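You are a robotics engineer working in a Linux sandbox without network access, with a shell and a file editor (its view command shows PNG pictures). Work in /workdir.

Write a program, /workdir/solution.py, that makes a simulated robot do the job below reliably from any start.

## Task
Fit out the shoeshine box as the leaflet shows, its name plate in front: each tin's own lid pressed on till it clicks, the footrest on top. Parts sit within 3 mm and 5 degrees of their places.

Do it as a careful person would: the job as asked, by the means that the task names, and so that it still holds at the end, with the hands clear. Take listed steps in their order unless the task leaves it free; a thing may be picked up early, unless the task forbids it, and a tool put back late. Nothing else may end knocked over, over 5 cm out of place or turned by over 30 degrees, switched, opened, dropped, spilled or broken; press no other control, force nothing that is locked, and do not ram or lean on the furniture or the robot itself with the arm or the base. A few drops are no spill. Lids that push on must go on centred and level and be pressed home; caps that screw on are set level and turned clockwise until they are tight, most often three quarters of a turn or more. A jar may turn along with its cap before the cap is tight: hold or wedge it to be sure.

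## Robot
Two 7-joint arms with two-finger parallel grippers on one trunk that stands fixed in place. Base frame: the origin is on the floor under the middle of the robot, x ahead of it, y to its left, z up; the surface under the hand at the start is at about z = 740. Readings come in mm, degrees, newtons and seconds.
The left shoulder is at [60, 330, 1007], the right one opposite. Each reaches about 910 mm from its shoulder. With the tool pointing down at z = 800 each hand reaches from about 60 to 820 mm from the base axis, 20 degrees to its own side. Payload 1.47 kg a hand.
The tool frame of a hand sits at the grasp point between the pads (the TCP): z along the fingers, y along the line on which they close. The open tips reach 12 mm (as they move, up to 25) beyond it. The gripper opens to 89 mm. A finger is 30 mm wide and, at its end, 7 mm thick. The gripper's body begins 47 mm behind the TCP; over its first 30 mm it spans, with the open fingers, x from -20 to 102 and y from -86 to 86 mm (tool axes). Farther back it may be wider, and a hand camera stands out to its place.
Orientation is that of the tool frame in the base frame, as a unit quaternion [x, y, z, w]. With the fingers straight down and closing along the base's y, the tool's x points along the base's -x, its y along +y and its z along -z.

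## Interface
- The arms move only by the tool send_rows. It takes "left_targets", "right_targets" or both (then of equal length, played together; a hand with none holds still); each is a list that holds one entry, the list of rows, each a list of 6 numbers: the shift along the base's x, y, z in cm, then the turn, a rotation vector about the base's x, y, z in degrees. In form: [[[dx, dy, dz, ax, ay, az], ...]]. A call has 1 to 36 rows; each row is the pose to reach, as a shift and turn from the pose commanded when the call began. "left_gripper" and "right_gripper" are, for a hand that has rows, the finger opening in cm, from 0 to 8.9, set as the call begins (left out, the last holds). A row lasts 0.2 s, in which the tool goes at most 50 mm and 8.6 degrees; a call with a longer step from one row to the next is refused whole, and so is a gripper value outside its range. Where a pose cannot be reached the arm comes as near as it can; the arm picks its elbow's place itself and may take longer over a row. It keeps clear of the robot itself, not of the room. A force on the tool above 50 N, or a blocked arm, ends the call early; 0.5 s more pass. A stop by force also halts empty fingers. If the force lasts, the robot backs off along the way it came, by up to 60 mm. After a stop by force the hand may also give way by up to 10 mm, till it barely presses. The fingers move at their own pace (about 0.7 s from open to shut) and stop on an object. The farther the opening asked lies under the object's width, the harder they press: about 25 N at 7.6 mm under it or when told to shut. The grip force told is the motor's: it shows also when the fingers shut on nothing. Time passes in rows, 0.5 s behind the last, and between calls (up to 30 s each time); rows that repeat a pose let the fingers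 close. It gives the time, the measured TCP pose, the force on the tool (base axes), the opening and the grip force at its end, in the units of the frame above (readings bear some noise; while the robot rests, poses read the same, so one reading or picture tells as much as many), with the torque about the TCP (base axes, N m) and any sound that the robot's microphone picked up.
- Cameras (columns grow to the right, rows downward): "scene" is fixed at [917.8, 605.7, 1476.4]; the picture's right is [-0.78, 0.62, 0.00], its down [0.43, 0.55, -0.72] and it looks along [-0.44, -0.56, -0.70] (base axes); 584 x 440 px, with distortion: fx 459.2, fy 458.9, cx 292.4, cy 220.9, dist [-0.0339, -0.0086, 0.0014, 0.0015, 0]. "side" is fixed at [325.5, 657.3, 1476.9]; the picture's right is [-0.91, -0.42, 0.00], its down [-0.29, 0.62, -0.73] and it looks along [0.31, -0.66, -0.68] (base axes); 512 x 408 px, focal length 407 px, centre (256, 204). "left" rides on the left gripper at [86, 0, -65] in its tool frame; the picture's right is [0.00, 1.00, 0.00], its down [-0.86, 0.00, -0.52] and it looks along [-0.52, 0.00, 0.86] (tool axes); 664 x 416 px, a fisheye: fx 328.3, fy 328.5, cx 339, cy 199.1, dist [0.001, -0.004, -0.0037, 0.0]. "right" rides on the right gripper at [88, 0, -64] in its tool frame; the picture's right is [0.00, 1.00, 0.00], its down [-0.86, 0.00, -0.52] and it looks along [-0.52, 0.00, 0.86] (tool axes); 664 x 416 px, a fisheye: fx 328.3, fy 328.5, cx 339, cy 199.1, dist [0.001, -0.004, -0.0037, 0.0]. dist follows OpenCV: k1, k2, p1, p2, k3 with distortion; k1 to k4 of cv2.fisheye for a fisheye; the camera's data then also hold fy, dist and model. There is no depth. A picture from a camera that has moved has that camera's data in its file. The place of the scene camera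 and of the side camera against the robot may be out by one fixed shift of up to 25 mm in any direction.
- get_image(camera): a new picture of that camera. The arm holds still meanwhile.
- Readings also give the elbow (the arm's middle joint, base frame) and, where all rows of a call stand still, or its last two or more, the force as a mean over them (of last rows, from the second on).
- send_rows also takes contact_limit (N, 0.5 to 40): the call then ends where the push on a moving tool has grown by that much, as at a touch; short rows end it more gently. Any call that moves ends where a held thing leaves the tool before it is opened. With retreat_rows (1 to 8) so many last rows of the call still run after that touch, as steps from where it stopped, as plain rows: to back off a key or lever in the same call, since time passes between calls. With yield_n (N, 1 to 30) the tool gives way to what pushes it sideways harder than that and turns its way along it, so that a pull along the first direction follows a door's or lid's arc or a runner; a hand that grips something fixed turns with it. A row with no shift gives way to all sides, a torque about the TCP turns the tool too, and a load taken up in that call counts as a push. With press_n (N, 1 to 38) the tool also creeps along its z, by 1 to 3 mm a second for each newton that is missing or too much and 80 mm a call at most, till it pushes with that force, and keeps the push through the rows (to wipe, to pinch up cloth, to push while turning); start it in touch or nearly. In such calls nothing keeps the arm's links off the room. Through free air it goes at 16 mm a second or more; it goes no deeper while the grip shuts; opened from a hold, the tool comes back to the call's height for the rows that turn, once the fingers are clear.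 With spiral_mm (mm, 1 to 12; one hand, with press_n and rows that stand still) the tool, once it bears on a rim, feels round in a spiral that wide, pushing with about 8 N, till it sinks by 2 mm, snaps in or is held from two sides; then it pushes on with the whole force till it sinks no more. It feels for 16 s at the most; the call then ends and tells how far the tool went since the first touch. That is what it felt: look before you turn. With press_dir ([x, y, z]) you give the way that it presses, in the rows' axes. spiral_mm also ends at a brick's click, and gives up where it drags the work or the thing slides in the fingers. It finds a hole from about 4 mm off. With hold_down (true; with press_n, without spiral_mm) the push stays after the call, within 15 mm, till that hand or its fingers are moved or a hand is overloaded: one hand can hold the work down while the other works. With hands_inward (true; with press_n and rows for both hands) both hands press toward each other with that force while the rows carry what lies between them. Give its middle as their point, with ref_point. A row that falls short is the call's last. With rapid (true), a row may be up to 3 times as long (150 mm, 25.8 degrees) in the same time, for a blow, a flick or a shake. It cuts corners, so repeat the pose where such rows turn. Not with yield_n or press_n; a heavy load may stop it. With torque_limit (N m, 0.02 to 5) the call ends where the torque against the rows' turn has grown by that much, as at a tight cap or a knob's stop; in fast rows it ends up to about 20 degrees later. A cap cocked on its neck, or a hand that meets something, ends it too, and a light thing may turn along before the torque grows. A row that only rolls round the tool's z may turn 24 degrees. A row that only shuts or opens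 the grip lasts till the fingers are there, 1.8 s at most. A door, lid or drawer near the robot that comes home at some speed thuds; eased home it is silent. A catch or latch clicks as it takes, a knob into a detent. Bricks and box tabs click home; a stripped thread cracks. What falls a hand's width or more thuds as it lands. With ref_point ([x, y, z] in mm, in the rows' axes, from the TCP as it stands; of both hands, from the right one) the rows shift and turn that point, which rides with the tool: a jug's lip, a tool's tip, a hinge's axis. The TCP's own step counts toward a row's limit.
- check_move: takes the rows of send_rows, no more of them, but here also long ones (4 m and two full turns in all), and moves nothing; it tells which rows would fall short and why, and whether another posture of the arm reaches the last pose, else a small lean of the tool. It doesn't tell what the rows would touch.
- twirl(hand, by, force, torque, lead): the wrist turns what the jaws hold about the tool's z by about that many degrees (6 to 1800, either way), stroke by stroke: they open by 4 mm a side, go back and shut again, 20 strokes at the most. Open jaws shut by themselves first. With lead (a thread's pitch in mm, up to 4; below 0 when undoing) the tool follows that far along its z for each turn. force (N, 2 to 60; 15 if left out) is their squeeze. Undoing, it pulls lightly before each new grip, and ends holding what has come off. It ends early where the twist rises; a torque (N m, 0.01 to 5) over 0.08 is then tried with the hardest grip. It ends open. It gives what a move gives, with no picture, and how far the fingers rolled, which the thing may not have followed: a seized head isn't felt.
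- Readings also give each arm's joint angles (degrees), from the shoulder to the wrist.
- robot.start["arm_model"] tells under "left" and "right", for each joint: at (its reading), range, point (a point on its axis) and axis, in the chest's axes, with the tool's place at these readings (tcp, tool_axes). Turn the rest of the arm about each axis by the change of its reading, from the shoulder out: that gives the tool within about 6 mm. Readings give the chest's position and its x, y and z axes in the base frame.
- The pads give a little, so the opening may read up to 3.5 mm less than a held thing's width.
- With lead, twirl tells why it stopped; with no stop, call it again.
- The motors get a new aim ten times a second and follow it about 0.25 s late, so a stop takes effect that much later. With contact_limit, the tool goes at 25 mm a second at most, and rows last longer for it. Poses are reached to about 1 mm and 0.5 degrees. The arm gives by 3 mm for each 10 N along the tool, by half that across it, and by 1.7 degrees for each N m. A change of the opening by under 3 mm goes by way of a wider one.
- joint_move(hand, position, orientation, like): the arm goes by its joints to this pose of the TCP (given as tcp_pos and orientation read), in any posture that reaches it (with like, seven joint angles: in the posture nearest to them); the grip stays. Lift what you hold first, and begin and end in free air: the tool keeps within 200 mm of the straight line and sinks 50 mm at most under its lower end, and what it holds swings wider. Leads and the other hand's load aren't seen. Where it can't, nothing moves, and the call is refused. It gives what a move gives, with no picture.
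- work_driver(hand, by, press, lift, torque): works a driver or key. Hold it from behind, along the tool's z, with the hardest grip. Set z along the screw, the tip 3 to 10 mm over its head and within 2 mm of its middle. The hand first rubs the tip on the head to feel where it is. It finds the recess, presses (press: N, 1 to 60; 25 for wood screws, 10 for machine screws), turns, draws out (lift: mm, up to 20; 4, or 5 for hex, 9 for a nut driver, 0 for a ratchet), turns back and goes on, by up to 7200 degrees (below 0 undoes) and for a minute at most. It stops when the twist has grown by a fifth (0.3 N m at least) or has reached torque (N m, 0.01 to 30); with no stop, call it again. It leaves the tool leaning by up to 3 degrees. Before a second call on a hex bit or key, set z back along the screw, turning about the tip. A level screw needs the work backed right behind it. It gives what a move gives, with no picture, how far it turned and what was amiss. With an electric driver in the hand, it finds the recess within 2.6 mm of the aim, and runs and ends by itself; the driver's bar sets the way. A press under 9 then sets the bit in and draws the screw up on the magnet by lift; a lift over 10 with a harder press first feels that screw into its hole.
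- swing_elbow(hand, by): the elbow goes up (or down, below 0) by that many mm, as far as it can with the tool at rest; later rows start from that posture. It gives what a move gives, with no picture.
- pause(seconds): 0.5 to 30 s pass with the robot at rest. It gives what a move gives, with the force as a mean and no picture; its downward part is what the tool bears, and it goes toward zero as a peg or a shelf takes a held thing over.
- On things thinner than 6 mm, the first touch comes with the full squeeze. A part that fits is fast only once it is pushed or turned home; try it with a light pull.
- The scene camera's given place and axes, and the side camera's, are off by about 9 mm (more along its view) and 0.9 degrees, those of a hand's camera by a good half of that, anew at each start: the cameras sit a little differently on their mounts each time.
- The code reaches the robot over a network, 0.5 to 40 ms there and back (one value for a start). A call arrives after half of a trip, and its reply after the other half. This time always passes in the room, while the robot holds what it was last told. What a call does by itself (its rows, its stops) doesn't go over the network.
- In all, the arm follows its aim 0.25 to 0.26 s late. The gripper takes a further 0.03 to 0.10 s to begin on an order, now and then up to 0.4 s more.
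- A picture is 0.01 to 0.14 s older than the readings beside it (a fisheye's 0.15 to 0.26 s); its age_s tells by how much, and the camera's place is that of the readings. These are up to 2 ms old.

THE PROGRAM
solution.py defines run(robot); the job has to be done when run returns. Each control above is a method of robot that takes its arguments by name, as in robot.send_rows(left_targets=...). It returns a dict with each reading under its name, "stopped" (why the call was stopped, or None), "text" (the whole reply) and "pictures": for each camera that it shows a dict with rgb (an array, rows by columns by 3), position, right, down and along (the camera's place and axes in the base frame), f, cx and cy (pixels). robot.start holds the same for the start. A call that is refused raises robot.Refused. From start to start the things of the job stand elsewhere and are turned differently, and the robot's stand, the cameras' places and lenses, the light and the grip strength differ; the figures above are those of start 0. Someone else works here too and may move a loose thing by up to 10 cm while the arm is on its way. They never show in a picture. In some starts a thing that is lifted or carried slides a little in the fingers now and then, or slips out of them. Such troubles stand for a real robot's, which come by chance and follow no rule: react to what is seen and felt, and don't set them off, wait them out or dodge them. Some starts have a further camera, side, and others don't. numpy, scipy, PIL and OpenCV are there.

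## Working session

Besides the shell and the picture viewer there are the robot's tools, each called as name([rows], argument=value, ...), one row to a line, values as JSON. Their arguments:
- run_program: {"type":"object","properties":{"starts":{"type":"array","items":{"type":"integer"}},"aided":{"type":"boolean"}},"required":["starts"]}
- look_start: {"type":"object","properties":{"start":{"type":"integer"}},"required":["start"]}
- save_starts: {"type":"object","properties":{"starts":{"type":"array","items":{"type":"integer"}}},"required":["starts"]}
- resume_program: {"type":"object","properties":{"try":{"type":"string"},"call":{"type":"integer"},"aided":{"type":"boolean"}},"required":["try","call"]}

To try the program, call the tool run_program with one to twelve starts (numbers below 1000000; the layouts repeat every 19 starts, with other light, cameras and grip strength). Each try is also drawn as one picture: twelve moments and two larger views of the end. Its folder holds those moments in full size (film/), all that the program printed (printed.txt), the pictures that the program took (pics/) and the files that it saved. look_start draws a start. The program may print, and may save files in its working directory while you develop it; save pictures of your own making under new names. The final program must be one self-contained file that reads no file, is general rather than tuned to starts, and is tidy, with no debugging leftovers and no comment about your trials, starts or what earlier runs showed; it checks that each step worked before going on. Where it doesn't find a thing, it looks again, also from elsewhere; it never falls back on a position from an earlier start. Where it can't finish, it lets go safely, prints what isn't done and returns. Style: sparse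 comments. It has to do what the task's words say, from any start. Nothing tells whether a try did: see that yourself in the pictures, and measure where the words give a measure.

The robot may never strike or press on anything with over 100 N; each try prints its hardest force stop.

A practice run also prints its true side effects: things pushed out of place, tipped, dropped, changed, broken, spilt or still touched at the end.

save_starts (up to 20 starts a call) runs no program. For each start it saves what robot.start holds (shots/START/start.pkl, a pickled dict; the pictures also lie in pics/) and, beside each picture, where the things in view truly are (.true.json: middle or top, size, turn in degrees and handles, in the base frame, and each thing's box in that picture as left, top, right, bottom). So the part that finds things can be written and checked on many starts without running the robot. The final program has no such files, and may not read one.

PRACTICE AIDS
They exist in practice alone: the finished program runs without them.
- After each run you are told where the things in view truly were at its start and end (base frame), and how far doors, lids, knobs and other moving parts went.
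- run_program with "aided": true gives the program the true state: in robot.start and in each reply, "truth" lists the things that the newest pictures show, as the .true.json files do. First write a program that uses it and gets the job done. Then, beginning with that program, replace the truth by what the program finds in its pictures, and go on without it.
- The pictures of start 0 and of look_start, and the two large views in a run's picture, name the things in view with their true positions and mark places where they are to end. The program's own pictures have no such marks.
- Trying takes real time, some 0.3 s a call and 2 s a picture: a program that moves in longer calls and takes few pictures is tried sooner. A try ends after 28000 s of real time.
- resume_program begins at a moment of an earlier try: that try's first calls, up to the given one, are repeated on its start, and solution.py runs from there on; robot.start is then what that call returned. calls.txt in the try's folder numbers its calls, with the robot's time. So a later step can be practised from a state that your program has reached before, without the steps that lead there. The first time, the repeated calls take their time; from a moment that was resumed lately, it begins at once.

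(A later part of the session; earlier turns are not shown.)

```bash
cd /workdir && cat src/c_view.py
```

```text
# ---------------------------------------------------------------- pictures

HUE_LOW, HUE_STEP, HUE_CELLS = np.array([-0.9, -0.7, 2.4]), np.array([0.0125, 0.0175, 0.15]), (200, 130, 24)


def hue(rgb):
    r, g, b = np.moveaxis(np.log(np.maximum(rgb, 0) + 6), -1, 0)
    return np.stack([r - g, g - b, (r + g + b) / 3], -1)


def colour_table():
    """Log likelihood of each colour under each material."""
    axes = [low + step * np.arange(n) for low, step, n in zip(HUE_LOW, HUE_STEP, HUE_CELLS)]
    t = np.linspace(-1, 1, 41)
    share = np.exp(-2 * t * t) / np.exp(-2 * t * t).sum()
    table = []
    for *colours, stray in COLOURS.values():
        line = hue(np.stack([np.interp(t, (-1, 0, 1), c) for c in np.transpose(colours)], 1))
        bells = [np.exp(-0.5 * ((axis - line[:, k, None]) / s) ** 2) / (2.5 * s)
                 for k, (axis, s) in enumerate(zip(axes, (stray, 1.3 * stray, 0.2)))]
        table.append(np.log(np.einsum('t,ti,tj,tk->ijk', share, *bells, optimize=True) + 0.3).ravel())
    return np.array([np.max(table, 0) - 0.5] + table, np.float32)


LIKELIHOOD = colour_table()


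class View:
    """A fisheye picture; mount holds the camera's shift and turn against its given place."""

    def __init__(self, picture, mount, tool, width):
        self.picture, self.mount, self.tool = picture, mount, tool
        u, _, v = np.linalg.svd(np.array([picture['right'], picture['down'], picture['along']], float).T)
        self.given = pose(picture['position'], u @ v)
        self.focus = np.array([picture['f'], picture.get('fy', picture['f'])])
        self.middle = np.array([picture['cx'], picture['cy']])
        self.lens = [float(k) for k in picture['dist']]
        self.rgb = cv2.GaussianBlur(picture['rgb'].astype(np.float32), (0, 0), 0.7)
        self.rgb *= 110 / np.median(self.rgb[::4, ::4])
        self.hand = Thing('hand', Shape(gripper_bodies(width)[4:], 0), tool)
        self.cells = self.grain = None
        self.place()

    def place(self, step=0.0):
        fix = self.mount + step
        self.T = self.given @ pose(fix[:3], rot(fix[3:]))
        self.eye, self.layers, self.backdrop = self.T[:3, 3], {}, None

    def _bend(self, t):
        k, t2 = self.lens, t * t
        return 1 + t2 * (k[0] + t2 * (k[1] + t2 * (k[2] + t2 * k[3])))

    def pixels(self, x, y, z):
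        r = np.sqrt(x * x + y * y) + 1e-6
        t = np.minimum(np.arctan2(r, z), 1.5)
        scale = t * self._bend(t) / r
        return (x * scale * float(self.focus[0]) + float(self.middle[0]),
                y * scale * float(self.focus[1]) + float(self.middle[1]))

    def project(self, points):
        return np.stack(self.pixels(*((points - self.eye) @ self.T[:3, :3]).T), -1)

    def rays(self, pixels):
        m = (pixels - self.middle) / self.focus
        t = d = np.linalg.norm(m, axis=-1) + 1e-9
        for _ in range(4):
            t = d / self._bend(t)
        return np.c_[m * (np.sin(t) / d)[:, None], np.cos(t)] @ self.T[:3, :3].T

    def shows(self, pixels):
        size = np.array(self.rgb.shape[1::-1])
        return ((pixels > 4) & (pixels < size - 5)).all(-1) & (np.linalg.norm(pixels - self.middle, axis=-1) < 325)

    def set_backdrop(self, things):
        """Notes, at half size, what the known things leave unexplained in the picture."""
        key = [(id(t), t.T.tobytes()) for t in things]
        if key == self.backdrop:
            return
        rgb = self.rgb[::2, ::2]
        if not self.layers:
            grid = np.mgrid[:rgb.shape[0], :rgb.shape[1]][::-1].reshape(2, -1).T * 2.0
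            self.grid = self.rays(grid).astype(np.float32)
            self.free = np.where(self.shows(grid), cast([self.hand], self.eye, self.grid, 3.0)[0], 0)
        self.depth, material = self.free.astype(np.float32), np.zeros(len(self.free), int)
        for k, thing in zip(key, things):
            if k not in self.layers:
                depth, kind = cast([thing], self.eye, self.grid)
                hit = np.flatnonzero(depth < np.inf)
                self.layers[k] = hit, depth[hit].astype(np.float32), kind[hit].astype(np.uint8)
            hit, depth, kind = self.layers[k]
            front = depth < self.depth[hit]
            self.depth[hit[front]], material[hit[front]] = depth[front], kind[front]
        self.layers, self.backdrop = {k: self.layers[k] for k in key}, key
        rgb = rgb.reshape(-1, 3)
        ground = np.flatnonzero(np.isin(material, (1, 2, 3)) & (self.depth < 550))[::5]
        if len(ground) > 200:
            ground = ground[material[ground] < 3] if np.sum(material[ground] < 3) > 500 else ground
            ratio = np.array([c[1] for c in COLOURS.values()])[material[ground] - 1] / (rgb[ground] + 1)
            rgb = rgb * np.median(ratio / ratio[:, 1:2], 0) * np.median(ratio[:, 1])
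        cells = np.clip(np.rint((hue(rgb) - HUE_LOW) / HUE_STEP), 0, np.array(HUE_CELLS) - 1).astype(int)
        self.cells = np.ravel_multi_index(cells.T, HUE_CELLS)
        self.explained = LIKELIHOOD[material, self.cells]

    def gain(self, material, at):
        return np.clip(LIKELIHOOD[material, self.cells[at]] - self.explained[at], -2.5, 2.5)

    def edge_grain(self):
        """Strength and doubled angle of the edge at each pixel, as a vector."""
        if self.grain is None:
            tinted = 2.5 * self.rgb - 1.5 * self.rgb.mean(2, keepdims=True)
            level = self.rgb.mean(2, keepdims=True) + 60
            gx, gy = (cv2.Sobel(tinted, -1, k, 1 - k, scale=0.125) / level for k in (1, 0))
            grain = np.dstack([(gx * gx - gy * gy).sum(2), 2 * (gx * gy).sum(2)])
            power = (gx * gx + gy * gy).sum(2)
            grain /= (0.5 * (power + cv2.dilate(power, np.ones((5, 5)))) + 0.05 ** 2)[..., None]
            self.grain = cv2.GaussianBlur(grain, (0, 0), 1.0).reshape(-1, 2).T.copy()
        return self.grain

    def locate(self, x, y, z):
        """For points in the camera's frame: their pixel, its half-size cell, and whether they are in sight."""
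        u, v = self.pixels(x, y, z)
        h, w = self.rgb.shape[:2]
        at = (np.clip(v * 0.5 + 0.5, 0, (h - 1) // 2).astype(int) * ((w + 1) // 2)
              + np.clip(u * 0.5 + 0.5, 0, (w - 1) // 2).astype(int))
        return u, v, at, (self.depth[at] + 5) ** 2 > x * x + y * y + z * z

    def outline(self, thing, others):
        """The thing's edge points in sight: in its frame, in the picture, and their normals there."""
        edges = thing.shape.edges
        to_eye = apply(inv(thing.T), self.eye) - edges[:, :3]
        a, b = (np.sum(edges[:, k:k + 3] * to_eye, 1) > 0 for k in (6, 9))
        edges = edges[(a ^ b) | (a & b & (edges[:, 12] > 0))]
        points = apply(thing.T, edges[:, :3])
        pixels = self.project(points)
        along = self.project(apply(thing.T, edges[:, :3] + edges[:, 3:6])) - pixels
        far, rays = np.linalg.norm(points - self.eye, axis=1), unit(points - self.eye)
        keep = self.shows(pixels) & (np.linalg.norm(along, axis=1) * far > 0.25 * self.focus[0])
        edges, pixels, along, far, rays = (v[keep] for v in (edges, pixels, along, far, rays))
        keep = ((cast([thing] + [o for o in others if o is not thing], self.eye, rays)[0] > far - 1.5)
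                & (cast([self.hand], self.eye, rays, 2.0)[0] > far))
        return edges[keep, :3], pixels[keep], unit(along[keep]) @ [[0, 1], [-1, 0]]

    def edge_near(self, pixels, normals, spread):
        """The likeliest edge across each point: its offset along the normal and its weight."""
        steps = np.arange(-np.ceil(2.5 * spread) - 2, np.ceil(2.5 * spread) + 2.1, 0.5)
        line = pixels[:, None] + steps[:, None] * normals[:, None]
        profile = sum(cv2.remap(self.rgb, (line + k * normals[:, None, ::-1] * (1, -1)).astype(np.float32),
                                None, cv2.INTER_CUBIC, borderMode=cv2.BORDER_REPLICATE) for k in (-1.3, 0, 1.3)) / 3
        change = profile[:, 2:] - profile[:, :-2]
        slope = np.linalg.norm(change, axis=2) + np.linalg.norm(change - change.mean(2, keepdims=True), axis=2)
        slope /= profile[:, 1:-1].mean(2) + 60
        before, peak, after = slope[:, :-2], slope[:, 1:-1], slope[:, 2:]
        offset = steps[2:-2] + 0.25 * (before - after) / np.minimum(before - 2 * peak + after, -1e-9)
        weight = np.where((peak > before) & (peak >= after), peak ** 2 / (peak ** 2 + 0.06 ** 2), 0)
        best = (weight * np.exp(-0.5 * (steps[2:-2] / spread) ** 2)).argmax(1)[:, None]
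        weight = np.take_along_axis(weight, best, 1)[:, 0]
        return np.take_along_axis(offset, best, 1)[:, 0] * (weight > 0), weight


FREE = np.array([20.0, 20, 20, 20, 20, 20])
ON_BOARD = np.array([20, 20, 0.01, 0.01, 0.01, 10])
MOUNT_SPREAD = np.array([5, 5, 8, 0.5, 0.5, 0.5])


def fit(thing, views, others, spreads=(4, 2.5, 1.5, 1), freedom=FREE, mounts=()):
    """Moves the thing (and the listed camera mounts) till its edges lie on those in the views.

    Returns the share of its outline that the pictures bear out.
    """
    start, about, step, support = thing.T, thing.centre, np.zeros(6), 0.0
    prior = 1 / np.r_[freedom, np.tile(MOUNT_SPREAD, len(mounts))] ** 2
    for spread in spreads:
        rows, misses, weights = [], [], []
        for view in views:
            local, pixels, normals = view.outline(thing, others)
            if len(local) < 4:
                continue
            points = apply(thing.T, local)
            pull = np.stack([np.sum((view.project(points + 0.1 * e) - pixels) * normals, 1) for e in (X, Y, Z)], 1) * 10
            row = np.zeros((len(points), len(prior)))
            row[:, :6] = np.c_[pull, np.radians(np.cross(points - thing.centre, pull))]
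            for k, mount in enumerate(mounts):
                if mount is view.mount:
                    row[:, 6 * k + 6:6 * k + 12] = -np.c_[pull @ view.T[:3, :3],
                                                          np.radians(np.cross(points - view.eye, pull)) @ view.T[:3, :3]]
            offset, weight = view.edge_near(pixels, normals, spread)
            rows.append(row), misses.append(offset), weights.append(weight)
        if not rows:
            return 0.0
        rows, misses, weights = np.concatenate(rows), np.concatenate(misses), np.concatenate(weights)
        now, change = np.concatenate([step, *mounts]), np.zeros(len(prior))
        for _ in range(6):
            w = weights / (1 + ((misses - rows @ change) / (0.6 * spread)) ** 2) ** 2
            change = np.linalg.solve(rows.T @ (rows * w[:, None]) + np.diag(prior), rows.T @ (w * misses) - prior * now)
        support = np.mean(weights * np.exp(-0.5 * ((misses - rows @ change) / 0.8) ** 2))
        step += change[:6]
        thing.T = nudged(start, step, about)
        for k, mount in enumerate(mounts):
            mount += change[6 * k + 6:6 * k + 12]
        for view in views if mounts else ():
            view.place()
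    return support


def rate(shape, poses, views, detail=1.0):
    """How well colours and edges in the views bear out each pose, and how much of it they show."""
    pick = np.random.default_rng(0)
    share = np.cumsum(shape.faces[:, 6])
    count = int(160 * detail)
    faces = shape.faces[np.searchsorted(share, (np.arange(count) + pick.random(count)) / count * share[-1])]
    edges = pick.permutation(shape.edges)[:int(detail * min(len(shape.edges), 900) * (detail > 0.4))]
    faces, edges = faces.astype(np.float32), edges.astype(np.float32)
    colour, outline, sight = np.zeros((3, len(poses)))
    for view in views:
        centres = poses[:, :3, :3] @ shape.centre + poses[:, :3, 3]
        far = np.linalg.norm(centres - view.eye, axis=1)
        near = np.flatnonzero((far < 520) & (angle(centres - view.eye, view.T[:3, 2])
                                             < 52 + np.degrees(shape.radius / far)))
        if not len(near):
            continue
        T = (inv(view.T) @ poses[near]).astype(np.float32)
        eye = -np.einsum('nji,nj->ni', T[:, :3, :3], T[:, :3, 3])
        trust = np.minimum(1, (300 / far[near]) ** 2)

        def facing(samples, k):
            return eye @ samples[:, k:k + 3].T - np.sum(samples[:, :3] * samples[:, k:k + 3], 1)

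        def seen_from(points, mask):
            return [(T[:, k, :3] @ points.T + T[:, k, 3:])[mask] for k in range(3)]

        slant = facing(faces, 3) / far[near, None]
        i, j = np.nonzero(slant > 0)
        _, _, at, seen = view.locate(*seen_from(faces[:, :3], slant > 0))
        area = slant[i, j] * seen
        colour[near] += trust * np.bincount(i, area * view.gain(faces[j, 7].astype(int), at), len(near)) * 4 / count
        in_sight = np.bincount(i, area, len(near)) / np.maximum(np.bincount(i, slant[i, j], len(near)), 1e-6)
        sight[near] += trust * in_sight
        if len(edges):
            a, b = facing(edges, 6) > 0, facing(edges, 9) > 0
            drawn = (a ^ b) | (a & b & (edges[:, 12] > 0))
            i = np.nonzero(drawn)[0]
            u, v, _, seen = view.locate(*seen_from(edges[:, :3], drawn))
            du, dv = view.pixels(*seen_from(edges[:, :3] + edges[:, 3:6], drawn))
            du, dv = du - u, dv - v
            h, w = view.rgb.shape[:2]
            at = np.clip(v + 0.5, 0, h - 1).astype(int) * w + np.clip(u + 0.5, 0, w - 1).astype(int)
            c, s = view.edge_grain()
            agree = (c[at] * (dv * dv - du * du) - 2 * s[at] * du * dv) / (du * du + dv * dv + 1e-3)
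            outline[near] += trust * np.bincount(i, agree * seen, len(near)) / np.maximum(drawn.sum(1), 1)
    return colour / (sight + 0.5), outline / (sight + 0.5), sight


class Relief:
    """The height of the highest surface over each spot of the table."""
    STEP, LOW, SIZE = 1.0, np.array([0, -950]), (1250, 1900)

    def __init__(self, things):
        self.height = np.full(self.SIZE, TABLE_Z, np.float32)
        self.grown = {}
        for thing in things:
            if getattr(thing, 'relief', (None,))[0] != thing.T.tobytes():
                thing.relief = thing.T.tobytes(), *self._tops(thing)
            window, tops = thing.relief[1:]
            self.height[window] = np.maximum(self.height[window], tops)

    def _tops(self, thing):
        cells = (apply(thing.T, thing.shape.corners)[:, :2] - self.LOW) / self.STEP
        low, high = (np.clip(v.astype(int), 0, self.SIZE) for v in (cells.min(0), cells.max(0) + 2))
        window = np.s_[low[0]:high[0], low[1]:high[1]]
        spots = np.mgrid[window].reshape(2, -1).T * self.STEP + self.LOW
        depth = cast([thing], np.c_[spots, np.full(len(spots), 1500)], np.tile(-Z, (len(spots), 1)))[0]
        return window, (1500 - depth).reshape(high - low).astype(np.float32)

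    def under(self, points, margin=0):
        """Height below the points, with all things grown sideways by the margin (or shrunk)."""
        if margin not in self.grown:
            shape = cv2.MORPH_ELLIPSE if margin < 10 else cv2.MORPH_RECT
            disc = cv2.getStructuringElement(shape, (2 * abs(margin) + 1,) * 2)
            self.grown[margin] = (cv2.dilate if margin > 0 else cv2.erode)(self.height, disc)
        i, j = (np.clip((points[..., k] - self.LOW[k]) / self.STEP + 0.5, 0, self.SIZE[k] - 1).astype(int) for k in (0, 1))
        return self.grown[margin][i, j]

    def rested(self, shape, poses):
        """The poses, raised or lowered till the shape touches what is below it."""
        points = placed(poses, shape.edges[::len(shape.edges) // 150 + 1, :3])
        poses = poses.copy()
        poses[:, 2, 3] += (self.under(points, -2) - points[..., 2]).max(1)
        return poses


def placed(poses, points):
    return points @ poses[..., :3, :3].swapaxes(-1, -2) + poses[..., None, :3, 3]


def search(shape, lies, views, relief, region, hints=(), count=3, seeds=3000):
    """The likeliest places of a shape within the region, by trial and selection among poses."""
    chance = np.random.default_rng(1)
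    tried = [np.reshape(hints, (-1, 4, 4))]
    for view in views:
        everywhere = np.arange(len(view.cells))
        for material in np.unique(shape.faces[:, 7]).astype(int):
            faces = shape.faces[shape.faces[:, 7] == material]
            fresh = (view.gain(material, everywhere) > 1) & (view.depth > 60) & (view.depth < 520)
            fresh = cv2.erode(fresh.astype(np.uint8).reshape(view.rgb[::2, ::2].shape[:2]), np.ones((2, 2)))
            at = np.flatnonzero(fresh)
            spots = view.eye + view.grid[at] * view.depth[at, None]
            inside = region(spots)
            if not inside.any():
                continue
            n = int(seeds / len(views) * (0.2 + faces[:, 6].sum() / shape.faces[:, 6].sum()))
            k = chance.choice(np.flatnonzero(inside), n)
            R = (Rotation.from_rotvec(np.outer(chance.random(n) * 2 * np.pi, Z)).as_matrix()
                 @ np.array(lies)[chance.integers(len(lies), size=n)])
            face = np.einsum('nij,nj->ni', R, faces[chance.integers(len(faces), size=n), :3])
            rise = face[:, 2] - (R[:, 2] @ shape.corners.T).min(1)
            rays = view.grid[at[k]]
            tried.append(pose(spots[k] - rays * (rise / np.maximum(-rays[:, 2], 0.3))[:, None] - face, R))
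    poses, kept = np.concatenate(tried), []
    for stage, (size, detail) in enumerate(((1, 0.3), (0.7, 0.3), (0.5, 0.5), (0.35, 0.5), (0.25, 0.5), (0.15, 1), (0.1, 1), (0, 1))):
        poses = relief.rested(shape, poses)
        centres = placed(poses, shape.centre[None])[:, 0]
        poses, centres = poses[region(centres)], centres[region(centres)]
        if not len(poses):
            return []
        colour, outline, _ = rate(shape, poses, views, detail)
        order, kept = np.argsort(-colour - 4 * outline), []
        while len(order) and len(kept) < (max(count + 2, int(40 * size)) if size else count):
            kept.append(order[0])
            order = order[np.linalg.norm(centres[order] - centres[order[0]], axis=1) > 12]
        n = 70 if size else 1
        stride = chance.normal(size=(len(kept), n, 6)) * size * chance.random((len(kept), n, 1)) * 2
        stride[:, 0] = 0
        stride[..., 3:5] *= chance.random((len(kept), n, 1)) < 0.4
        R = Rotation.from_rotvec(stride[..., 3:].reshape(-1, 3) * (0.25, 0.25, min(0.6, 16 / shape.radius))).as_matrix()
        about = np.repeat(centres[kept], n, 0)
        poses = pose(about + 9 * stride[..., :3].reshape(-1, 3) - np.einsum('nij,nj->ni', R, about), R) @ np.repeat(poses[kept], n, 0)
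    return list(poses)


def calibrate(box, views):
    """Finds how each hand camera sits on its mount, and the box with it."""
    mounts = list({id(v.mount): v.mount for v in views}.values())
    shifts = np.mgrid[-18:19:2, -18:19:2, -15:16:5].reshape(3, -1).T
    rows, misses = [], []
    for view in views:
        view.set_backdrop([])
        axes = np.linalg.svd([box.centre - view.eye])[2][::-1].T
        local = view.outline(box, [])[0]
        if len(local) < 150:
            continue
        sighted = Shape.__new__(Shape)
        sighted.__dict__ = dict(BOX.__dict__, edges=BOX.edges[np.isin(BOX.edges[:, :3] @ (1, 0.37, 0.013), local @ (1, 0.37, 0.013))])
        best = shifts[rate(sighted, pose(shifts @ axes.T) @ box.T, [view], 0.5)[1].argmax()]
        row = np.zeros((3, 2 + 6 * len(mounts)))
        k = 2 + 6 * [id(m) for m in mounts].index(id(view.mount))
        row[:, :2] = np.eye(3, 2)
        row[:, k:k + 6] = -np.c_[view.T[:3, :3], np.radians(np.cross(view.T[:3, :3].T, box.centre - view.eye)).T]
        rows.append(axes.T @ row * [[1], [1], [0.4]]), misses.append(best * (1, 1, 0.4))
    if len(rows) < 3:
        return 0.0
    rows, misses = np.concatenate(rows), np.concatenate(misses)
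    prior, change = np.diag(1.5 / np.r_[10, 10, np.tile(MOUNT_SPREAD, len(mounts))] ** 2), np.zeros(rows.shape[1])
    for scale in (20, 10, 5, 3, 2, 2):
        w = 1 / (1 + ((misses - rows @ change) / scale) ** 2)
        change = np.linalg.solve(rows.T @ (rows * w[:, None]) + prior, rows.T @ (w * misses))
    box.T = pose((*change[:2], 0)) @ box.T
    for k, mount in enumerate(mounts):
        mount += change[2 + 6 * k:8 + 6 * k]
    for view in views:
        view.place()
    return fit(box, views, [], (3, 2, 1.5, 1, 1), ON_BOARD, mounts)
```

```bash
cd /workdir && cat dev.py t1.py t6.py t7.py tools_truth.py mont.py pp.sh
```

```text
import glob,pickle,time,sys
for f in sorted(glob.glob('/workdir/src/[a-y]_*.py')): exec(compile(open(f).read(),f,'exec'))
from PIL import Image
from mont import mont
RUN={s:glob.glob(f'/workdir/runs/00[78]_start{s}')[0] for s in range(19,38)}
def load(d,mounts=None,uniq=True):
    S=pickle.load(open(d+'/shots.pkl','rb')); mounts=mounts or {'left':np.zeros(6),'right':np.zeros(6)}; V=[]
    for p in S:
        if uniq and V and np.linalg.norm(V[-1].tool[:3,3]-p['tcp'][0])<4 : continue
        V.append(View(p,mounts[p['hand']],pose(*p['tcp']),p['width'])); V[-1].side=p['hand']; V[-1].tag=p['tag']
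    return V,mounts
def truths(V):
    d={}
    for v in V:
        for t in v.picture['truth'] or []: d.update({(t['name'],tuple(t['centre'])):t} if kind_of(t['name']) in [*SHAPES,'box'] and (t['name']!='post') and t['centre'][1]>-760 else {})
    return list(d.values())
def draw(v,things,others=(),s=2,crop=None,col=(0,255,255)):
    im=np.clip(v.rgb*(1.1),0,255).astype(np.uint8); im=cv2.resize(im,None,fx=s,fy=s,interpolation=cv2.INTER_CUBIC)
    for t in things:
        _,px,n=v.outline(t,list(others))
        for p,k in zip(px,n):
            q=(p+.5)*s-.5; d=np.array([-k[1],k[0]])*1.0
            cv2.line(im,tuple(np.round((q-d)*16).astype(int)),tuple(np.round((q+d)*16).astype(int)),col,1,cv2.LINE_AA,4)
    if crop is not None:
        c,r=crop; c=(v.project(np.array([c],float))[0]*s).astype(int); im=np.pad(im,((2*r,2*r),(2*r,2*r),(0,0)))
        c=np.clip(c,-r,np.array(im.shape[1::-1])-3*r-1); im=im[c[1]+r:c[1]+3*r,c[0]+r:c[0]+3*r]
    return im
np.set_printoptions(precision=2,suppress=True,linewidth=170)
def kind_of(n):
    for k,v in (('lid',None),('tin',None),('post','post'),('brush','brush'),('bottle','bottle'),('dauber','dauber'),('box','box')):
        if k in n and (k!='tin' or n.endswith('tin')): return v or n.split()[1]+' '+k
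    return n
def true_thing(t):
    """pose from truth when it is unambiguous, else None"""
    k=kind_of(t['name'])
    if k not in SHAPES: return None
    sh=SHAPES[k]
    if k=='post':
        if t['tilt']==90: R=rot(0,0,t['yaw'])@rot(90,0,0)
        elif t['tilt']==0: R=rot(0,0,t['yaw'])
        else: return None
    elif t['tilt']==0: R=rot(0,0,t['yaw']+90)
    else: return None
    return Thing(k,sh,pose(np.array(t['centre'])-R@sh.centre,R))
from dev import *
out={}
for s in range(19,38):
    V,M=load(RUN[s]); t0=time.time()
    f=[t for t in truths(V) if t['name']=='footrest'][0]['centre']; B=np.array([f[0]+145,f[1],749])
    box=Thing('box',BOX,pose(B+[3,-2,0])); bench=Thing('bench',BENCH,pose(B))
    W=[v for v in V if v.tag=='survey']
    sup=calibrate(box,W)
    print(s,len(W),box.T[:2,3]-B[:2],turn_of(box.T)[2].round(2),M['left'],M['right'],round(sup,2),round(time.time()-t0,1))
    out[s]=(M,box.T)
pickle.dump(out,open('calib.pkl','wb'))
from dev import *
C=pickle.load(open('calib.pkl','rb'))
UP,DN,SX,SY=np.eye(3),rot(180,0,0),rot(0,90,0),rot(90,0,0)
LIES={'divider':[UP,UP,SX],'tin':[UP]*4+[DN,SY],'lid':[UP]*4+[DN],'brush':[UP]*3+[DN,SX],'bottle':[UP,SY],'dauber':[UP,rot(97,0,0)],'post':[SY,SY,SY,UP,SX],'footrest':[UP,UP,DN]}
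names=['footrest','long divider','short divider','short divider','bottle','tan lid','oxblood lid','black lid','tan tin','oxblood tin','black tin','post','post','dauber','brush']
for s in map(int,sys.argv[1:]):
    M,T=C[s]; V,M=load(RUN[s],M); W=[v for v in V if v.tag=='survey']; TR=truths(V)
    known=[Thing('bench',BENCH,T),Thing('box',BOX,T)]; t0=time.time(); line=[]
    region=lambda p:(abs(p[:,1]-T[1,3])<580)&(p[:,0]>T[0,3]-400)&(p[:,0]<T[0,3]+300)
    for n in names:
        for v in W: v.set_backdrop(known)
        sh=SHAPES[n]; rel=Relief(known); hints=[T@pose(p) for p in ((135,0,0),(115,335,0),(115,-335,0))] if 'div' in n else ()
        res=[]
        for P in search(sh,LIES[n.split()[-1]],W,rel,region,hints):
            th=Thing(n,sh,P); near=[v for v in W if np.linalg.norm(v.eye-th.centre)<480]
            sup=fit(th,near,known,(2.5,1.5,1)); c,o,si=rate(sh,th.T[None],W); res.append((c[0]+4*o[0],c[0],o[0],sup,si[0],th))
        res.sort(key=lambda r:-r[0]); th=res[0][-1]; known.append(th)
        tt=min([t for t in TR if kind_of(t['name'])==n],key=lambda t:np.linalg.norm(th.centre-t['centre']),default=None)
        e=th.centre-tt['centre'] if tt else np.full(3,np.nan)
        sec=[r for r in res if np.linalg.norm(r[-1].centre-th.centre)>25]
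        bad=not(abs(e).max()<2) or abs(angle(th.T[:3,2],Z)-tt['tilt'])>3
        if bad or len(sys.argv)==2: print(s,'%13s'%n,'BAD' if bad else '   ',e.round(1),'tilt',angle(th.T[:3,2],Z).round(1),tt and tt['tilt'],np.array(res[0][:5]),'2nd',np.array(sec[0][:5]) if sec else '',round(time.time()-t0,1))
        line.append('%.1f'%res[0][0])
    print(s,' '.join(line),round(time.time()-t0),flush=True)
    pickle.dump([(t.name,t.T) for t in known],open(f'found{s}.pkl','wb'))
from dev import *
V,M=load('runs/003_start0'); V=[v for v in V if v.tag in('survey','part') and v.picture.get('tcp') is not None]
box=Thing('box',BOX,pose((616,-67,749))); print(calibrate(box,[v for v in V if v.tag=='survey']),box.T[:3,3],M)
from tools_truth import truth
th={t.name:t for t in map(true_thing,truth(0)) if t}
ims=[]
for n in sys.argv[1:]:
    t=th[n]; W=sorted(V,key=lambda v:np.linalg.norm(v.eye-t.centre)); W=[v for v in W if len(v.outline(t,[])[0])>20][:8]
    print(n,fit(t,W,[box],(3,2,1.5,1),ON_BOARD),t.centre)
    W=sorted(W[:6],key=lambda v:angle(v.eye-t.centre,Z))
    for v in (W[0],W[-3],W[-2],W[-1]):
        d=np.linalg.norm(v.eye-t.centre); s=min(7,140/(t.shape.radius*328/d)); ims.append(draw(v,[t],[box],s,(t.centre,165)))
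mont(ims,'v/a.png',4,1,False)
import json,glob,pickle
def truth(s):
    d={}
    out=[]
    for f in sorted(glob.glob(f'shots/{s}/pics/*.true.json')):
        for t in json.load(open(f))['things']:
            k=(t['name'],tuple(t['centre']))
            if k not in d: d[k]=t; out.append(t)
    return out
if __name__=='__main__':
    for s in range(19):
        st=pickle.load(open(f'shots/{s}/start.pkl','rb'))
        print('==',s,st['left_tcp_pos'],st['right_tcp_pos'],st['left_orientation'],st['chest position'])
        for t in sorted(truth(s),key=lambda t:t['name']):
            print('  %-28s'%t['name'],[int(x) for x in t['centre']],[int(x) for x in t['size']],int(t['yaw']),t['tilt'],t['foot_top_z'], {k:v for k,v in t.items() if k not in('name','centre','size','yaw','tilt','foot_top_z','box')} or '')
import sys
from PIL import Image, ImageDraw
def mont(files,out,cols=2,scale=1.0,rot=True,crop=None):
    ims=[]
    for f in files:
        im=Image.open(f).convert('RGB') if isinstance(f,str) else Image.fromarray(f)
        if crop: im=im.crop(crop)
        if rot: im=im.rotate(180)
        if scale!=1: im=im.resize((int(im.width*scale),int(im.height*scale)),Image.LANCZOS)
        if isinstance(f,str): ImageDraw.Draw(im).text((3,3),f.split('/')[-1],fill=(255,255,0))
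        ims.append(im)
    w=max(i.width for i in ims);h=max(i.height for i in ims)
    W=Image.new('RGB',(w*min(cols,len(ims)),h*((len(ims)+cols-1)//cols)))
    for i,im in enumerate(ims): W.paste(im,(w*(i%cols),h*(i//cols)))
    W.save(out)
if __name__=='__main__':
    mont(sys.argv[4:],sys.argv[1],int(sys.argv[2]),float(sys.argv[3]))
#!/bin/bash
# compact printed.txt
sed -e 's/; the commanded pose now lies on the row.s line, as far along as the tool got//g' -e 's/stopped in row [0-9]* ([a-z]* hand): the force on the tool changed by as much as was asked/TOUCH/g' -e 's/  */ /g' -e 's/\[ /[/g' "$@"
```

```bash
cd /workdir && cat exp/base2.py exp/e7.py exp/e8.py exp/e9.py; cat exp/e5.py exp/e6.py
```

```text
import numpy as np, pickle, time
from scipy.spatial.transform import Rotation as Rot
DOWN=np.diag([-1.,1,-1]); X,Y,Z=np.eye(3)
def rv(*v): return Rot.from_rotvec(np.ravel(v),degrees=True).as_matrix()
def turn(R): return Rot.from_matrix(R).as_rotvec(degrees=True)
def ori(yaw,tilt=(0,0)): return rv(tilt[0],tilt[1],0)@rv(0,0,yaw)@DOWN
def split(R,near):
    z=R[:,2]; ax=np.cross([0,0,-1],z); s=np.linalg.norm(ax)
    t=ax/max(s,1e-9)*np.degrees(np.arctan2(s,-z[2]))
    M=rv(t).T@R@DOWN
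    yaw=np.degrees(np.arctan2(M[1,0],M[0,0]))
    return near+(yaw-near+180)%360-180,t[:2]
def tip(w): return np.sqrt(55**2-(w/2-9)**2)-30
SH=[]; ST={}
def extra(r):
    return [l for l in r['text'].split('\n') if not any(k in l for k in ('clock','tcp_pos','orientation','ft_force','_moment','gripper_width','grip_force','joint angles','_elbow','chest','joints allow','mean force'))]
class Arm:
    def __init__(s,robot,h):
        s.robot=robot; s.h=h; s.sg=1 if h=='left' else -1; ST['r']=robot.start; s.aim=s.pose()
    def get(s,k): return np.array(ST['r'][s.h+'_'+k],float)
    def pose(s): return s.get('tcp_pos'),Rot.from_quat(s.get('orientation')).as_matrix()
    def home(s):
        p=[380,450*s.sg,1020]; R=ori(180)
        ST['r']=s.robot.joint_move(hand=s.h,position=p,orientation=Rot.from_matrix(R).as_quat().tolist(),like=[-20,-25,0,130,0,75,-20])
        s.aim=np.array(p,float),R; s.say('home')
    def say(s,tag,p=None,R=None):
        q,Q=s.pose(); r=ST['r']
        print(s.h[0],tag,q.round(1),*(() if p is None else ('err',(q-p).round(1),turn(Q@R.T).round(1))),r['stopped'] or '','J',s.get('joint angles').round().astype(int),'F',s.get('ft_force'),s.get('moment'),'w',s.get('gripper_width'),s.get('grip_force'),*extra(r))
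    def send(s,P,**kw):
        for i in range(0,len(P),36):
            pb,Rb=s.aim
            rows=[[*map(float,(q-pb)/10),*map(float,turn(R@Rb.T))] for q,R in P[i:i+36]]
            r=ST['r']=s.robot.send_rows(**{s.h+'_targets':[rows]},**kw)
            s.aim=P[i:i+36][-1]
            if r['stopped'] or 'press_n' in kw or 'out of reach' in r['text']:
                s.aim=s.pose(); break
        return r
    def path(s,a,b,step=40,deg=8):
        mid=170*s.sg
        y0,t0=split(a[1],mid); y1,t1=split(b[1],mid)
        n=int(max(np.linalg.norm(b[0]-a[0])/step,(abs(y1-y0)+np.linalg.norm(t1-t0))/deg))+1
        return [(a[0]+(b[0]-a[0])*k/n,ori(y0+(y1-y0)*k/n,t0+(t1-t0)*k/n)) for k in range(1,n+1)]
    def go(s,*way,hold=0,step=40,tag=None,**kw):
        P=[s.aim]
        for p,R in way: P+=s.path(P[-1],(np.array(p,float),R),step)
        r=s.send(P[1:]+[P[-1]]*hold,**kw)
        if tag or r['stopped'] or 'out of reach' in r['text']: s.say(tag or 'go',*P[-1])
        return r
    def over(s,p,R,z=900,**kw):
        a,A=s.aim; p=np.array(p,float)
        return s.go(([a[0],a[1],max(z,a[2])],A),([p[0],p[1],max(z,p[2])],R),(p,R),**kw)
    def settle(s,p,R,arm=0,tol=.5,n=6):
        p=np.array(p,float)
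        for k in range(n):
            q,Q=s.pose(); e=np.linalg.norm((q-p)[:2])+arm*np.radians(abs(turn(Q@R.T)[2]))
            if e<tol: break
            s.aim=q,Q; s.go((p,R))
        s.say('settled %d'%k,p,R)
    def grip(s,w,tag=None):
        r=s.send([s.aim],**{s.h+'_gripper':w/10})
        if tag: s.say(tag)
    def pic(s,tag=''):
        r=s.robot.get_image(camera=s.h); p=dict(r['pictures'][s.h]); p.update(hand=s.h,tag=tag,tcp=s.pose(),width=float(s.get('gripper_width')),truth=r.get('truth'))
        SH.append(p); return p
    def look(s,at,dist,yaw,pitch,tag='',z=900):
        R=ori(yaw,(rv(0,0,yaw)@[0,pitch,0])[:2])
        s.over(np.array(at,float)-R@np.array([-.52,0,.856])*dist-R@np.array([86,0,-65]),R,z=z,hold=2); return s.pic(tag)
def find(p,name,near=None):
    T=[t for t in p['truth'] if name in t['name']]
    if near is not None: T.sort(key=lambda t:np.linalg.norm(np.array(t['centre'][:2])-near[:2]))
    t=T[0] if T else None
    if t: print('   TRUTH',t['name'],t['centre'],t['yaw'],t['tilt'],t['foot_top_z'])
    return t
def save(): pickle.dump(SH,open('shots.pkl','wb'))
def insert(a,p,R,top,arm=0,lim=4,z=900):
    p=np.array(p,float)
    a.over(p+Z*(top+6),R,z=z,hold=2); a.pic('pre')
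    a.settle(p+Z*(top+6),R,arm,.6)
    for k in range(5):
        a.go((p-Z*1.5,R),step=5,contact_limit=lim,tag='down')
        q,Q=a.pose()
        if q[2]-p[2]<2: return True
        amp=.8+.5*k
        P=[(np.array([p[0]+amp*np.cos(t),p[1]+amp*np.sin(t),q[2]]),rv(0,0,np.degrees(amp*.7/max(arm,60))*np.sin(t*2.3))@R) for t in np.arange(16)*.8]
        a.send(P+[(np.array([p[0],p[1],q[2]]),R)],press_n=4,press_dir=[0,0,-1]); a.say('wiggle',p,R)
def take(a,p,R,w,z=900,op=None):
    p=np.array(p,float)
    a.over(p+Z*40,R,z=z,**{a.h+'_gripper':(op or w+14)/10}); a.go((p,R),step=8,contact_limit=6,tag='at'); a.grip(0,'grip')
    a.go((p+Z*8,R),step=3,hold=2); a.pic('held')
def drop(a,w):
    a.grip(w,'open'); p,R=a.aim; a.go((p+Z*60,R),step=15,hold=2); return a.pic('after')
def run(robot):
    L,Rr=Arm(robot,'left'),Arm(robot,'right')
    L.home(); Rr.home()
    B=np.array([616,-67,749.])
    try:
        R=ori(270,(-25,0)); g=np.array([0,0,40-14+tip(6)])
        take(L,B+[135,0,0]+g+[0,10,0],R,6)
        insert(L,B+[0,0,9]+g+[0,10,0],R,41,130); find(drop(L,14),'long')
        take(L,B+[115,335-40,0]+g,ori(270),6)
        insert(L,B+[-40,45,9]+g,ori(180),41,80); find(drop(L,14),'short',B)
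        L.over([380,450,1020],ori(180))
        take(Rr,B+[115,-335+40,0]+g,ori(-270),6)
        insert(Rr,B+[-40,-45,9]+g,ori(-180),41,80); find(drop(Rr,14),'short',B-Y*45)
        Rr.over([380,-450,1020],ori(180))
        for name,at,cy in (('black polish tin',[518,359,760],90),('tan polish tin',[501,236,760],0),('oxblood polish tin',[501,154,760],-90)):
            t=find(L.look(at,220,180,0,'look'),name); c=np.array(t['centre'])
            g=Z*(-10+7+tip(48))
            take(L,c+g,ori(180),48)
            insert(L,B+[-43,cy,19]+g,ori(180),41); find(drop(L,54),name)
        L.over([380,450,1020],ori(180))
        for name,at,cy,off in (('tan polish lid',[501,-288,760],0,0),('black polish lid',[520,-375,760],90,1.5),('oxblood polish lid',[501,-452,760],-90,3)):
            t=find(Rr.look(at,220,180,0,'look'),name); c=np.array(t['centre'])
            g=Z*(-5+2+tip(51)); R=ori(180)
            take(Rr,c+g,R,51)
            p=B+[-43+off,cy,9+20+5]+g
            Rr.over(p+Z*25,R,hold=2); Rr.pic('pre'); Rr.settle(p+Z*4,R,0,.5)
            for lim in (3,5,8,12):
                r=Rr.go((p-Z*16,R),step=2,contact_limit=lim,tag='press %d'%lim)
                if 'click' in r['text']: break
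            find(Rr.pic('pressed'),name)
            find(drop(Rr,57),name); find(SH[-1],name.replace('lid','tin'))
    finally: save()
def insert(a,p,R,top,arm=0,lim=4,z=900):
    p=np.array(p,float)
    a.over(p+Z*(top+6),R,z=z,hold=2); a.pic('pre')
    a.settle(p+Z*(top+6),R,arm,.6)
    for k in range(5):
        a.go((p-Z*1.5,R),step=5,contact_limit=lim,tag='down')
        q,Q=a.pose()
        if q[2]-p[2]<2: return True
        amp=.8+.5*k
        P=[(np.array([p[0]+amp*np.cos(t),p[1]+amp*np.sin(t),q[2]]),rv(0,0,np.degrees(amp*.7/max(arm,60))*np.sin(t*2.3))@R) for t in np.arange(16)*.8]
        a.send(P+[(np.array([p[0],p[1],q[2]]),R)],press_n=4,press_dir=[0,0,-1]); a.say('wiggle',p,R)
def take(a,p,R,w,z=900,op=None):
    p=np.array(p,float)
    a.over(p+Z*40,R,z=z,**{a.h+'_gripper':(op or w+14)/10}); a.go((p,R),step=8,contact_limit=6,tag='at'); a.grip(0,'grip')
    a.go((p+Z*8,R),step=3,hold=2); a.pic('held')
def drop(a,w):
    a.grip(w,'open'); p,R=a.aim; a.go((p+Z*60,R),step=15,hold=2); return a.pic('after')

def run(robot):
    L,Rr=Arm(robot,'left'),Arm(robot,'right')
    L.home(); Rr.home()
    B=np.array([616,-67,749.])
    try:
        for a,at,ang in ((L,[600,250,755],45),(Rr,[469,-549,746],32)):
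            t=find(a.look(at,250,180,0,'look'),'post',np.array(at)); c=np.array(t['centre']); print(ST['r'].keys())
            u=rv(0,0,t['yaw']-90)@X; s,k=np.sin(np.radians(ang)),np.cos(np.radians(ang))
            z=-u*s-Z*k; x=-u*k+Z*s; R=np.c_[x,np.cross(z,x),z]
            corner=c+u*(-77+95)+Z*(-6+1.5); p=corner-z*tip(40)+x*15
            P=np.c_[R[:,1],np.cross(u,R[:,1]),u]; o=c-u*77
            gp,gR=P.T@(p-o),P.T@R
            take(a,p,R,40)
            a.go((p+Z*150,R),hold=2); find(a.pic('up'),'post',c)
            for T in (np.eye(3),rv(0,0,180)):
                if (T@gR)[1,2]*a.sg<0: break
            q=B+[0,147.7*a.sg,8]+T@gp; Q=T@gR
            a.over(q+Z*70,Q,z=950,hold=2,tag='above'); find(a.pic('up'),'post',q)
            insert(a,q,Q,42,0,z=800); find(a.pic('in'),'post',q)
            a.grip(52,'open'); a.go((q-Q[:,2]*70,Q),step=15,hold=2); find(a.pic('after'),'post',q)
            a.over([380,450*a.sg,1020],ori(180),z=1000)
        a=L; R=ori(270); g=Z*(2+tip(42))
        a.look(B+Z*150,230,180,10,'pegs',z=1000); a.look(B+Z*150+Y*147,150,230,10,'pegs',z=1000)
        take(a,B+[-145,0,0]+g,R,42,z=980)
        insert(a,B+Z*143+g,R,19,147,z=980); find(drop(a,54),'footrest'); 
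        a.look(B+Z*150,230,180,10,'end',z=1000)
        a.over([380,450*a.sg,1020],ori(180),z=1000)
    finally: save()
def margin(a,p,R):
    D=np.array(p)-246.8*R[:,2]-[60,330*a.sg,1007]; k=D@R[:,2]
    return 648.9-np.hypot(np.sqrt(D@D-k*k)-76,k)
def near(p,name,c):
    T=[t for t in p['truth'] if t['name']==name]
    return min(T,key=lambda t:np.linalg.norm(np.array(t['centre'])-c)) if T else None
def run(robot):
    L,Rr=Arm(robot,'left'),Arm(robot,'right')
    Arm.say=lambda s,tag,p=None,R=None: (print('   !',s.h,tag,s.pose()[0].round(),s.get('gripper_width'),[e[:150] for e in extra(ST['r'])]) if tag=='go' else None)
    L.home(); Rr.home()
    W=robot.start['truth']
    B=np.array([t for t in W if t['name']=='footrest'][0]['centre'])+[145,0,0]
    order=['short','tin','lid','brush','bottle','dauber','post','footrest']
    T=sorted([t for t in W if any(o in t['name'] for o in order)],key=lambda t:min(i for i,o in enumerate(order) if o in t['name']))
    last=None
    try:
      for t in T:
        c=np.array(t['centre']); name=t['name']; a=L if c[1]>=B[1] else Rr
        if t['tilt']!=(90 if 'post' in name else 0) or margin(a,[c[0],c[1],900],DOWN)<12: continue
        if last not in (a,None): last.over([380,450*last.sg,1000],ori(180))
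        last=a
        a.over([c[0],c[1],900],ori(180),hold=1,**{a.h+'_gripper':8.9}); t2=near(a.pic('look'),name,c)
        if t2 is None: print('unseen',name); continue
        if np.linalg.norm(np.array(t2['centre'])-c)>2: print('   MOVED',name,c,t2['centre'],t2['yaw']-t['yaw'],t2['tilt'])
        t.update(t2); c=np.array(t['centre'])
        if t['tilt']!=(90 if 'post' in name else 0) or margin(a,[c[0],c[1],900],DOWN)<12: continue
        w,dep,yaws=[v for k,v in dict(short=(6,14,[0,180]),tin=(48,13,None),lid=(51,8,None),brush=(34,16,[0,180]),bottle=(26,18,None),dauber=(26,20,None),post=(40,10,[90,270]),footrest=(42,14,[0,180])).items() if k in name][0]
        yaws=np.arange(0,360,15) if yaws is None else np.array(yaws)+t['yaw']
        ztip=t['foot_top_z'][1]-dep; best=[]
        for y in yaws:
            R=ori(y); p=np.array([c[0],c[1],ztip+tip(w)]); d=np.degrees(np.arctan2(c[1]-330*a.sg,c[0]-60))
            yy=split(R,170*a.sg)[0]
            if abs(yy-d-180*a.sg)>150: continue
            G=np.array([[x,s*(w/2+k),0] for x in(-15,0,15) for s in(-1,1) for k in(6,19)])@R.T+p; cl=30
            for o in W:
                if o is t or o['foot_top_z'][1]<ztip-2: continue
                sz=np.array(o['size']); sz=sz[[0,2]] if 'post' in o['name'] and o['tilt']>45 else (np.full(2,sz.max()) if o['tilt']>45 else sz[:2])
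                q=abs(((G-o['centre'])@rv(0,0,o['yaw']))[:,:2])-sz/2
                cl=min(cl,np.linalg.norm(np.maximum(q,0),axis=1).min())
            best.append((cl-abs(abs(yy)-180)/30,cl,y))
        if not best or max(best)[1]<3: continue
        R=ori(max(best)[2]); p=np.array([c[0],c[1],ztip+tip(w)])
        a.over(p+Z*25,R,**{a.h+'_gripper':(w+12)/10})
        if a.go((p,R),step=8,contact_limit=6)['stopped']: a.go((p+Z*100,R)); continue
        a.grip(0); w0=a.get('gripper_width')
        if abs(w0-w)>4: print('missed',name,w0); find(a.pic('miss'),name,c); a.grip(w+12); a.go((p+Z*100,R)); continue
        up=np.array([p[0],p[1],900]); mid=np.array([B[0]-100,B[1]+100*a.sg,900])
        out=[]
        for way in ([(p+Z*10,R)],[(up,R),(mid,R)],[(up,R),(p+Z*25,R)]):
            r=a.go(*way,hold=2,step=30); u=near(a.pic('held'),name,a.pose()[0])
            if u: out.append(((np.array(u['centre'])-a.pose()[0]-(c-p))@R).round().astype(int).tolist()+[round(u['yaw']-t['yaw']),u['tilt']-t['tilt']])
            if r['stopped']: break
        if r['stopped'] or np.abs(out).max()>2: print('SLIP',name,out,w0,a.get('gripper_width'),'t',r['clock'],'pic',len(SH)-1,u)
        else: print('ok',name.replace('small ','').replace('polish ',''),end='; ')
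        if not r['stopped']: a.go((p,R),step=8,contact_limit=4) if 0 else a.send(a.path(a.aim,(p,R),8),contact_limit=4)
        a.grip(w+10); a.go(([*a.aim[0][:2],900],R))
    finally: save()
def run(robot):
    b=Bot(robot); L='left'
    b.go('right',[400,-400,1030],-90,quiet=True)
    for p,yaw,tilt in (([570,20,860],180,(0,0)),([616,0,860],270,(-30,0))):
        p=np.array(p,float); R=ori(yaw,tilt)
        b.go(L,p,yaw,tilt)
        def err():
            q,Q=b.pose(L); return np.r_[q-p,Rot.from_matrix(Q@R.T).as_rotvec(degrees=True)]
        for ax in (0,1,5):
            out=[]
            for s in [1]*6+[-1]*12+[1]*6:
                r=[0]*6; r[ax]=s*(.03 if ax<3 else .15); b.send(L,[r]); out.append(err())
            print('axis',ax); print(np.array(out).T.round(1)[[0,1,2,5]].tolist())
        for name,off in (('up',[0,0,.8,0,0,0]),('diag',[.3,.3,.8,0,0,1.])):
            print(name)
            for k in range(7):
                e=err()*[.1,.1,.1,1,1,1]*(k in (1,2,3))
                b.send(L,[np.array(off)-e,np.array(off)-e,np.array(off)/2-e,-e]); print('  ',err().round(2))
            out=[]
            for k in range(6):
                b.send(L,[[0,0,-.3,0,0,0]]); out.append(err())
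            print(np.array(out).T.round(1).tolist())
            b.send(L,[[0,0,1.8,0,0,0]])
        print('dither')
        for k in range(6):
            e=err()*[.1,.1,.1,1,1,1]*(k in (1,2,3))
            d=np.array([.25,.25,.25,.6,.6,1.])
            b.send(L,[d*a-e for a in (1,1,-.7,-.7,.5,.5,-.3,-.3,.15,.15,0,0)]); print('  ',err().round(2))
        for k in range(3):
            b.r=robot.pause(seconds=1); print('  p',err().round(2))
def run(robot):
    b=Bot(robot)
    f=[t for t in robot.start['truth'] if t['name']=='footrest'][0]['centre']; bx,by=f[0]+145,f[1]
    for h in ('left','right'):
        p=dict(robot.start['pictures'][h]); p.update(hand=h,tag='start',tcp=b.pose(h),width=89,truth=robot.start['truth']); b.shots.append(p)
    b.go('right',[380,-450,1020],-100,quiet=True)
    for h,sg in (('left',1),('right',-1)):
        for dx,dy,d,yaw,pitch in [(-50,250,380,110,5),(-160,100,380,180,0),(20,80,320,180,30),(0,60,330,235,10),(-30,300,360,250,5),(90,370,350,180,30),(-170,380,380,180,10)]:
            y,t=pitched(sg*yaw,pitch); R=ori(y,t)
            p=np.array([bx+dx,by+sg*dy,750.])-R@np.array([-.52,0,.856])*d-R@np.array([86,0,-65])
            while margin(h,p,R)<20:
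                e=np.array([60,sg*330,p[2]])-p; p+=5*e/np.linalg.norm(e)
            r=b.go(h,p,y,t,quiet=True,step=45); b.pic(h,'survey')
            if np.linalg.norm(b.pose(h)[0]-p)>5: print('short',h,p,extra(r)[-1:])
        b.go(h,[380,sg*450,1020],sg*180,quiet=True)
    b.save()
```

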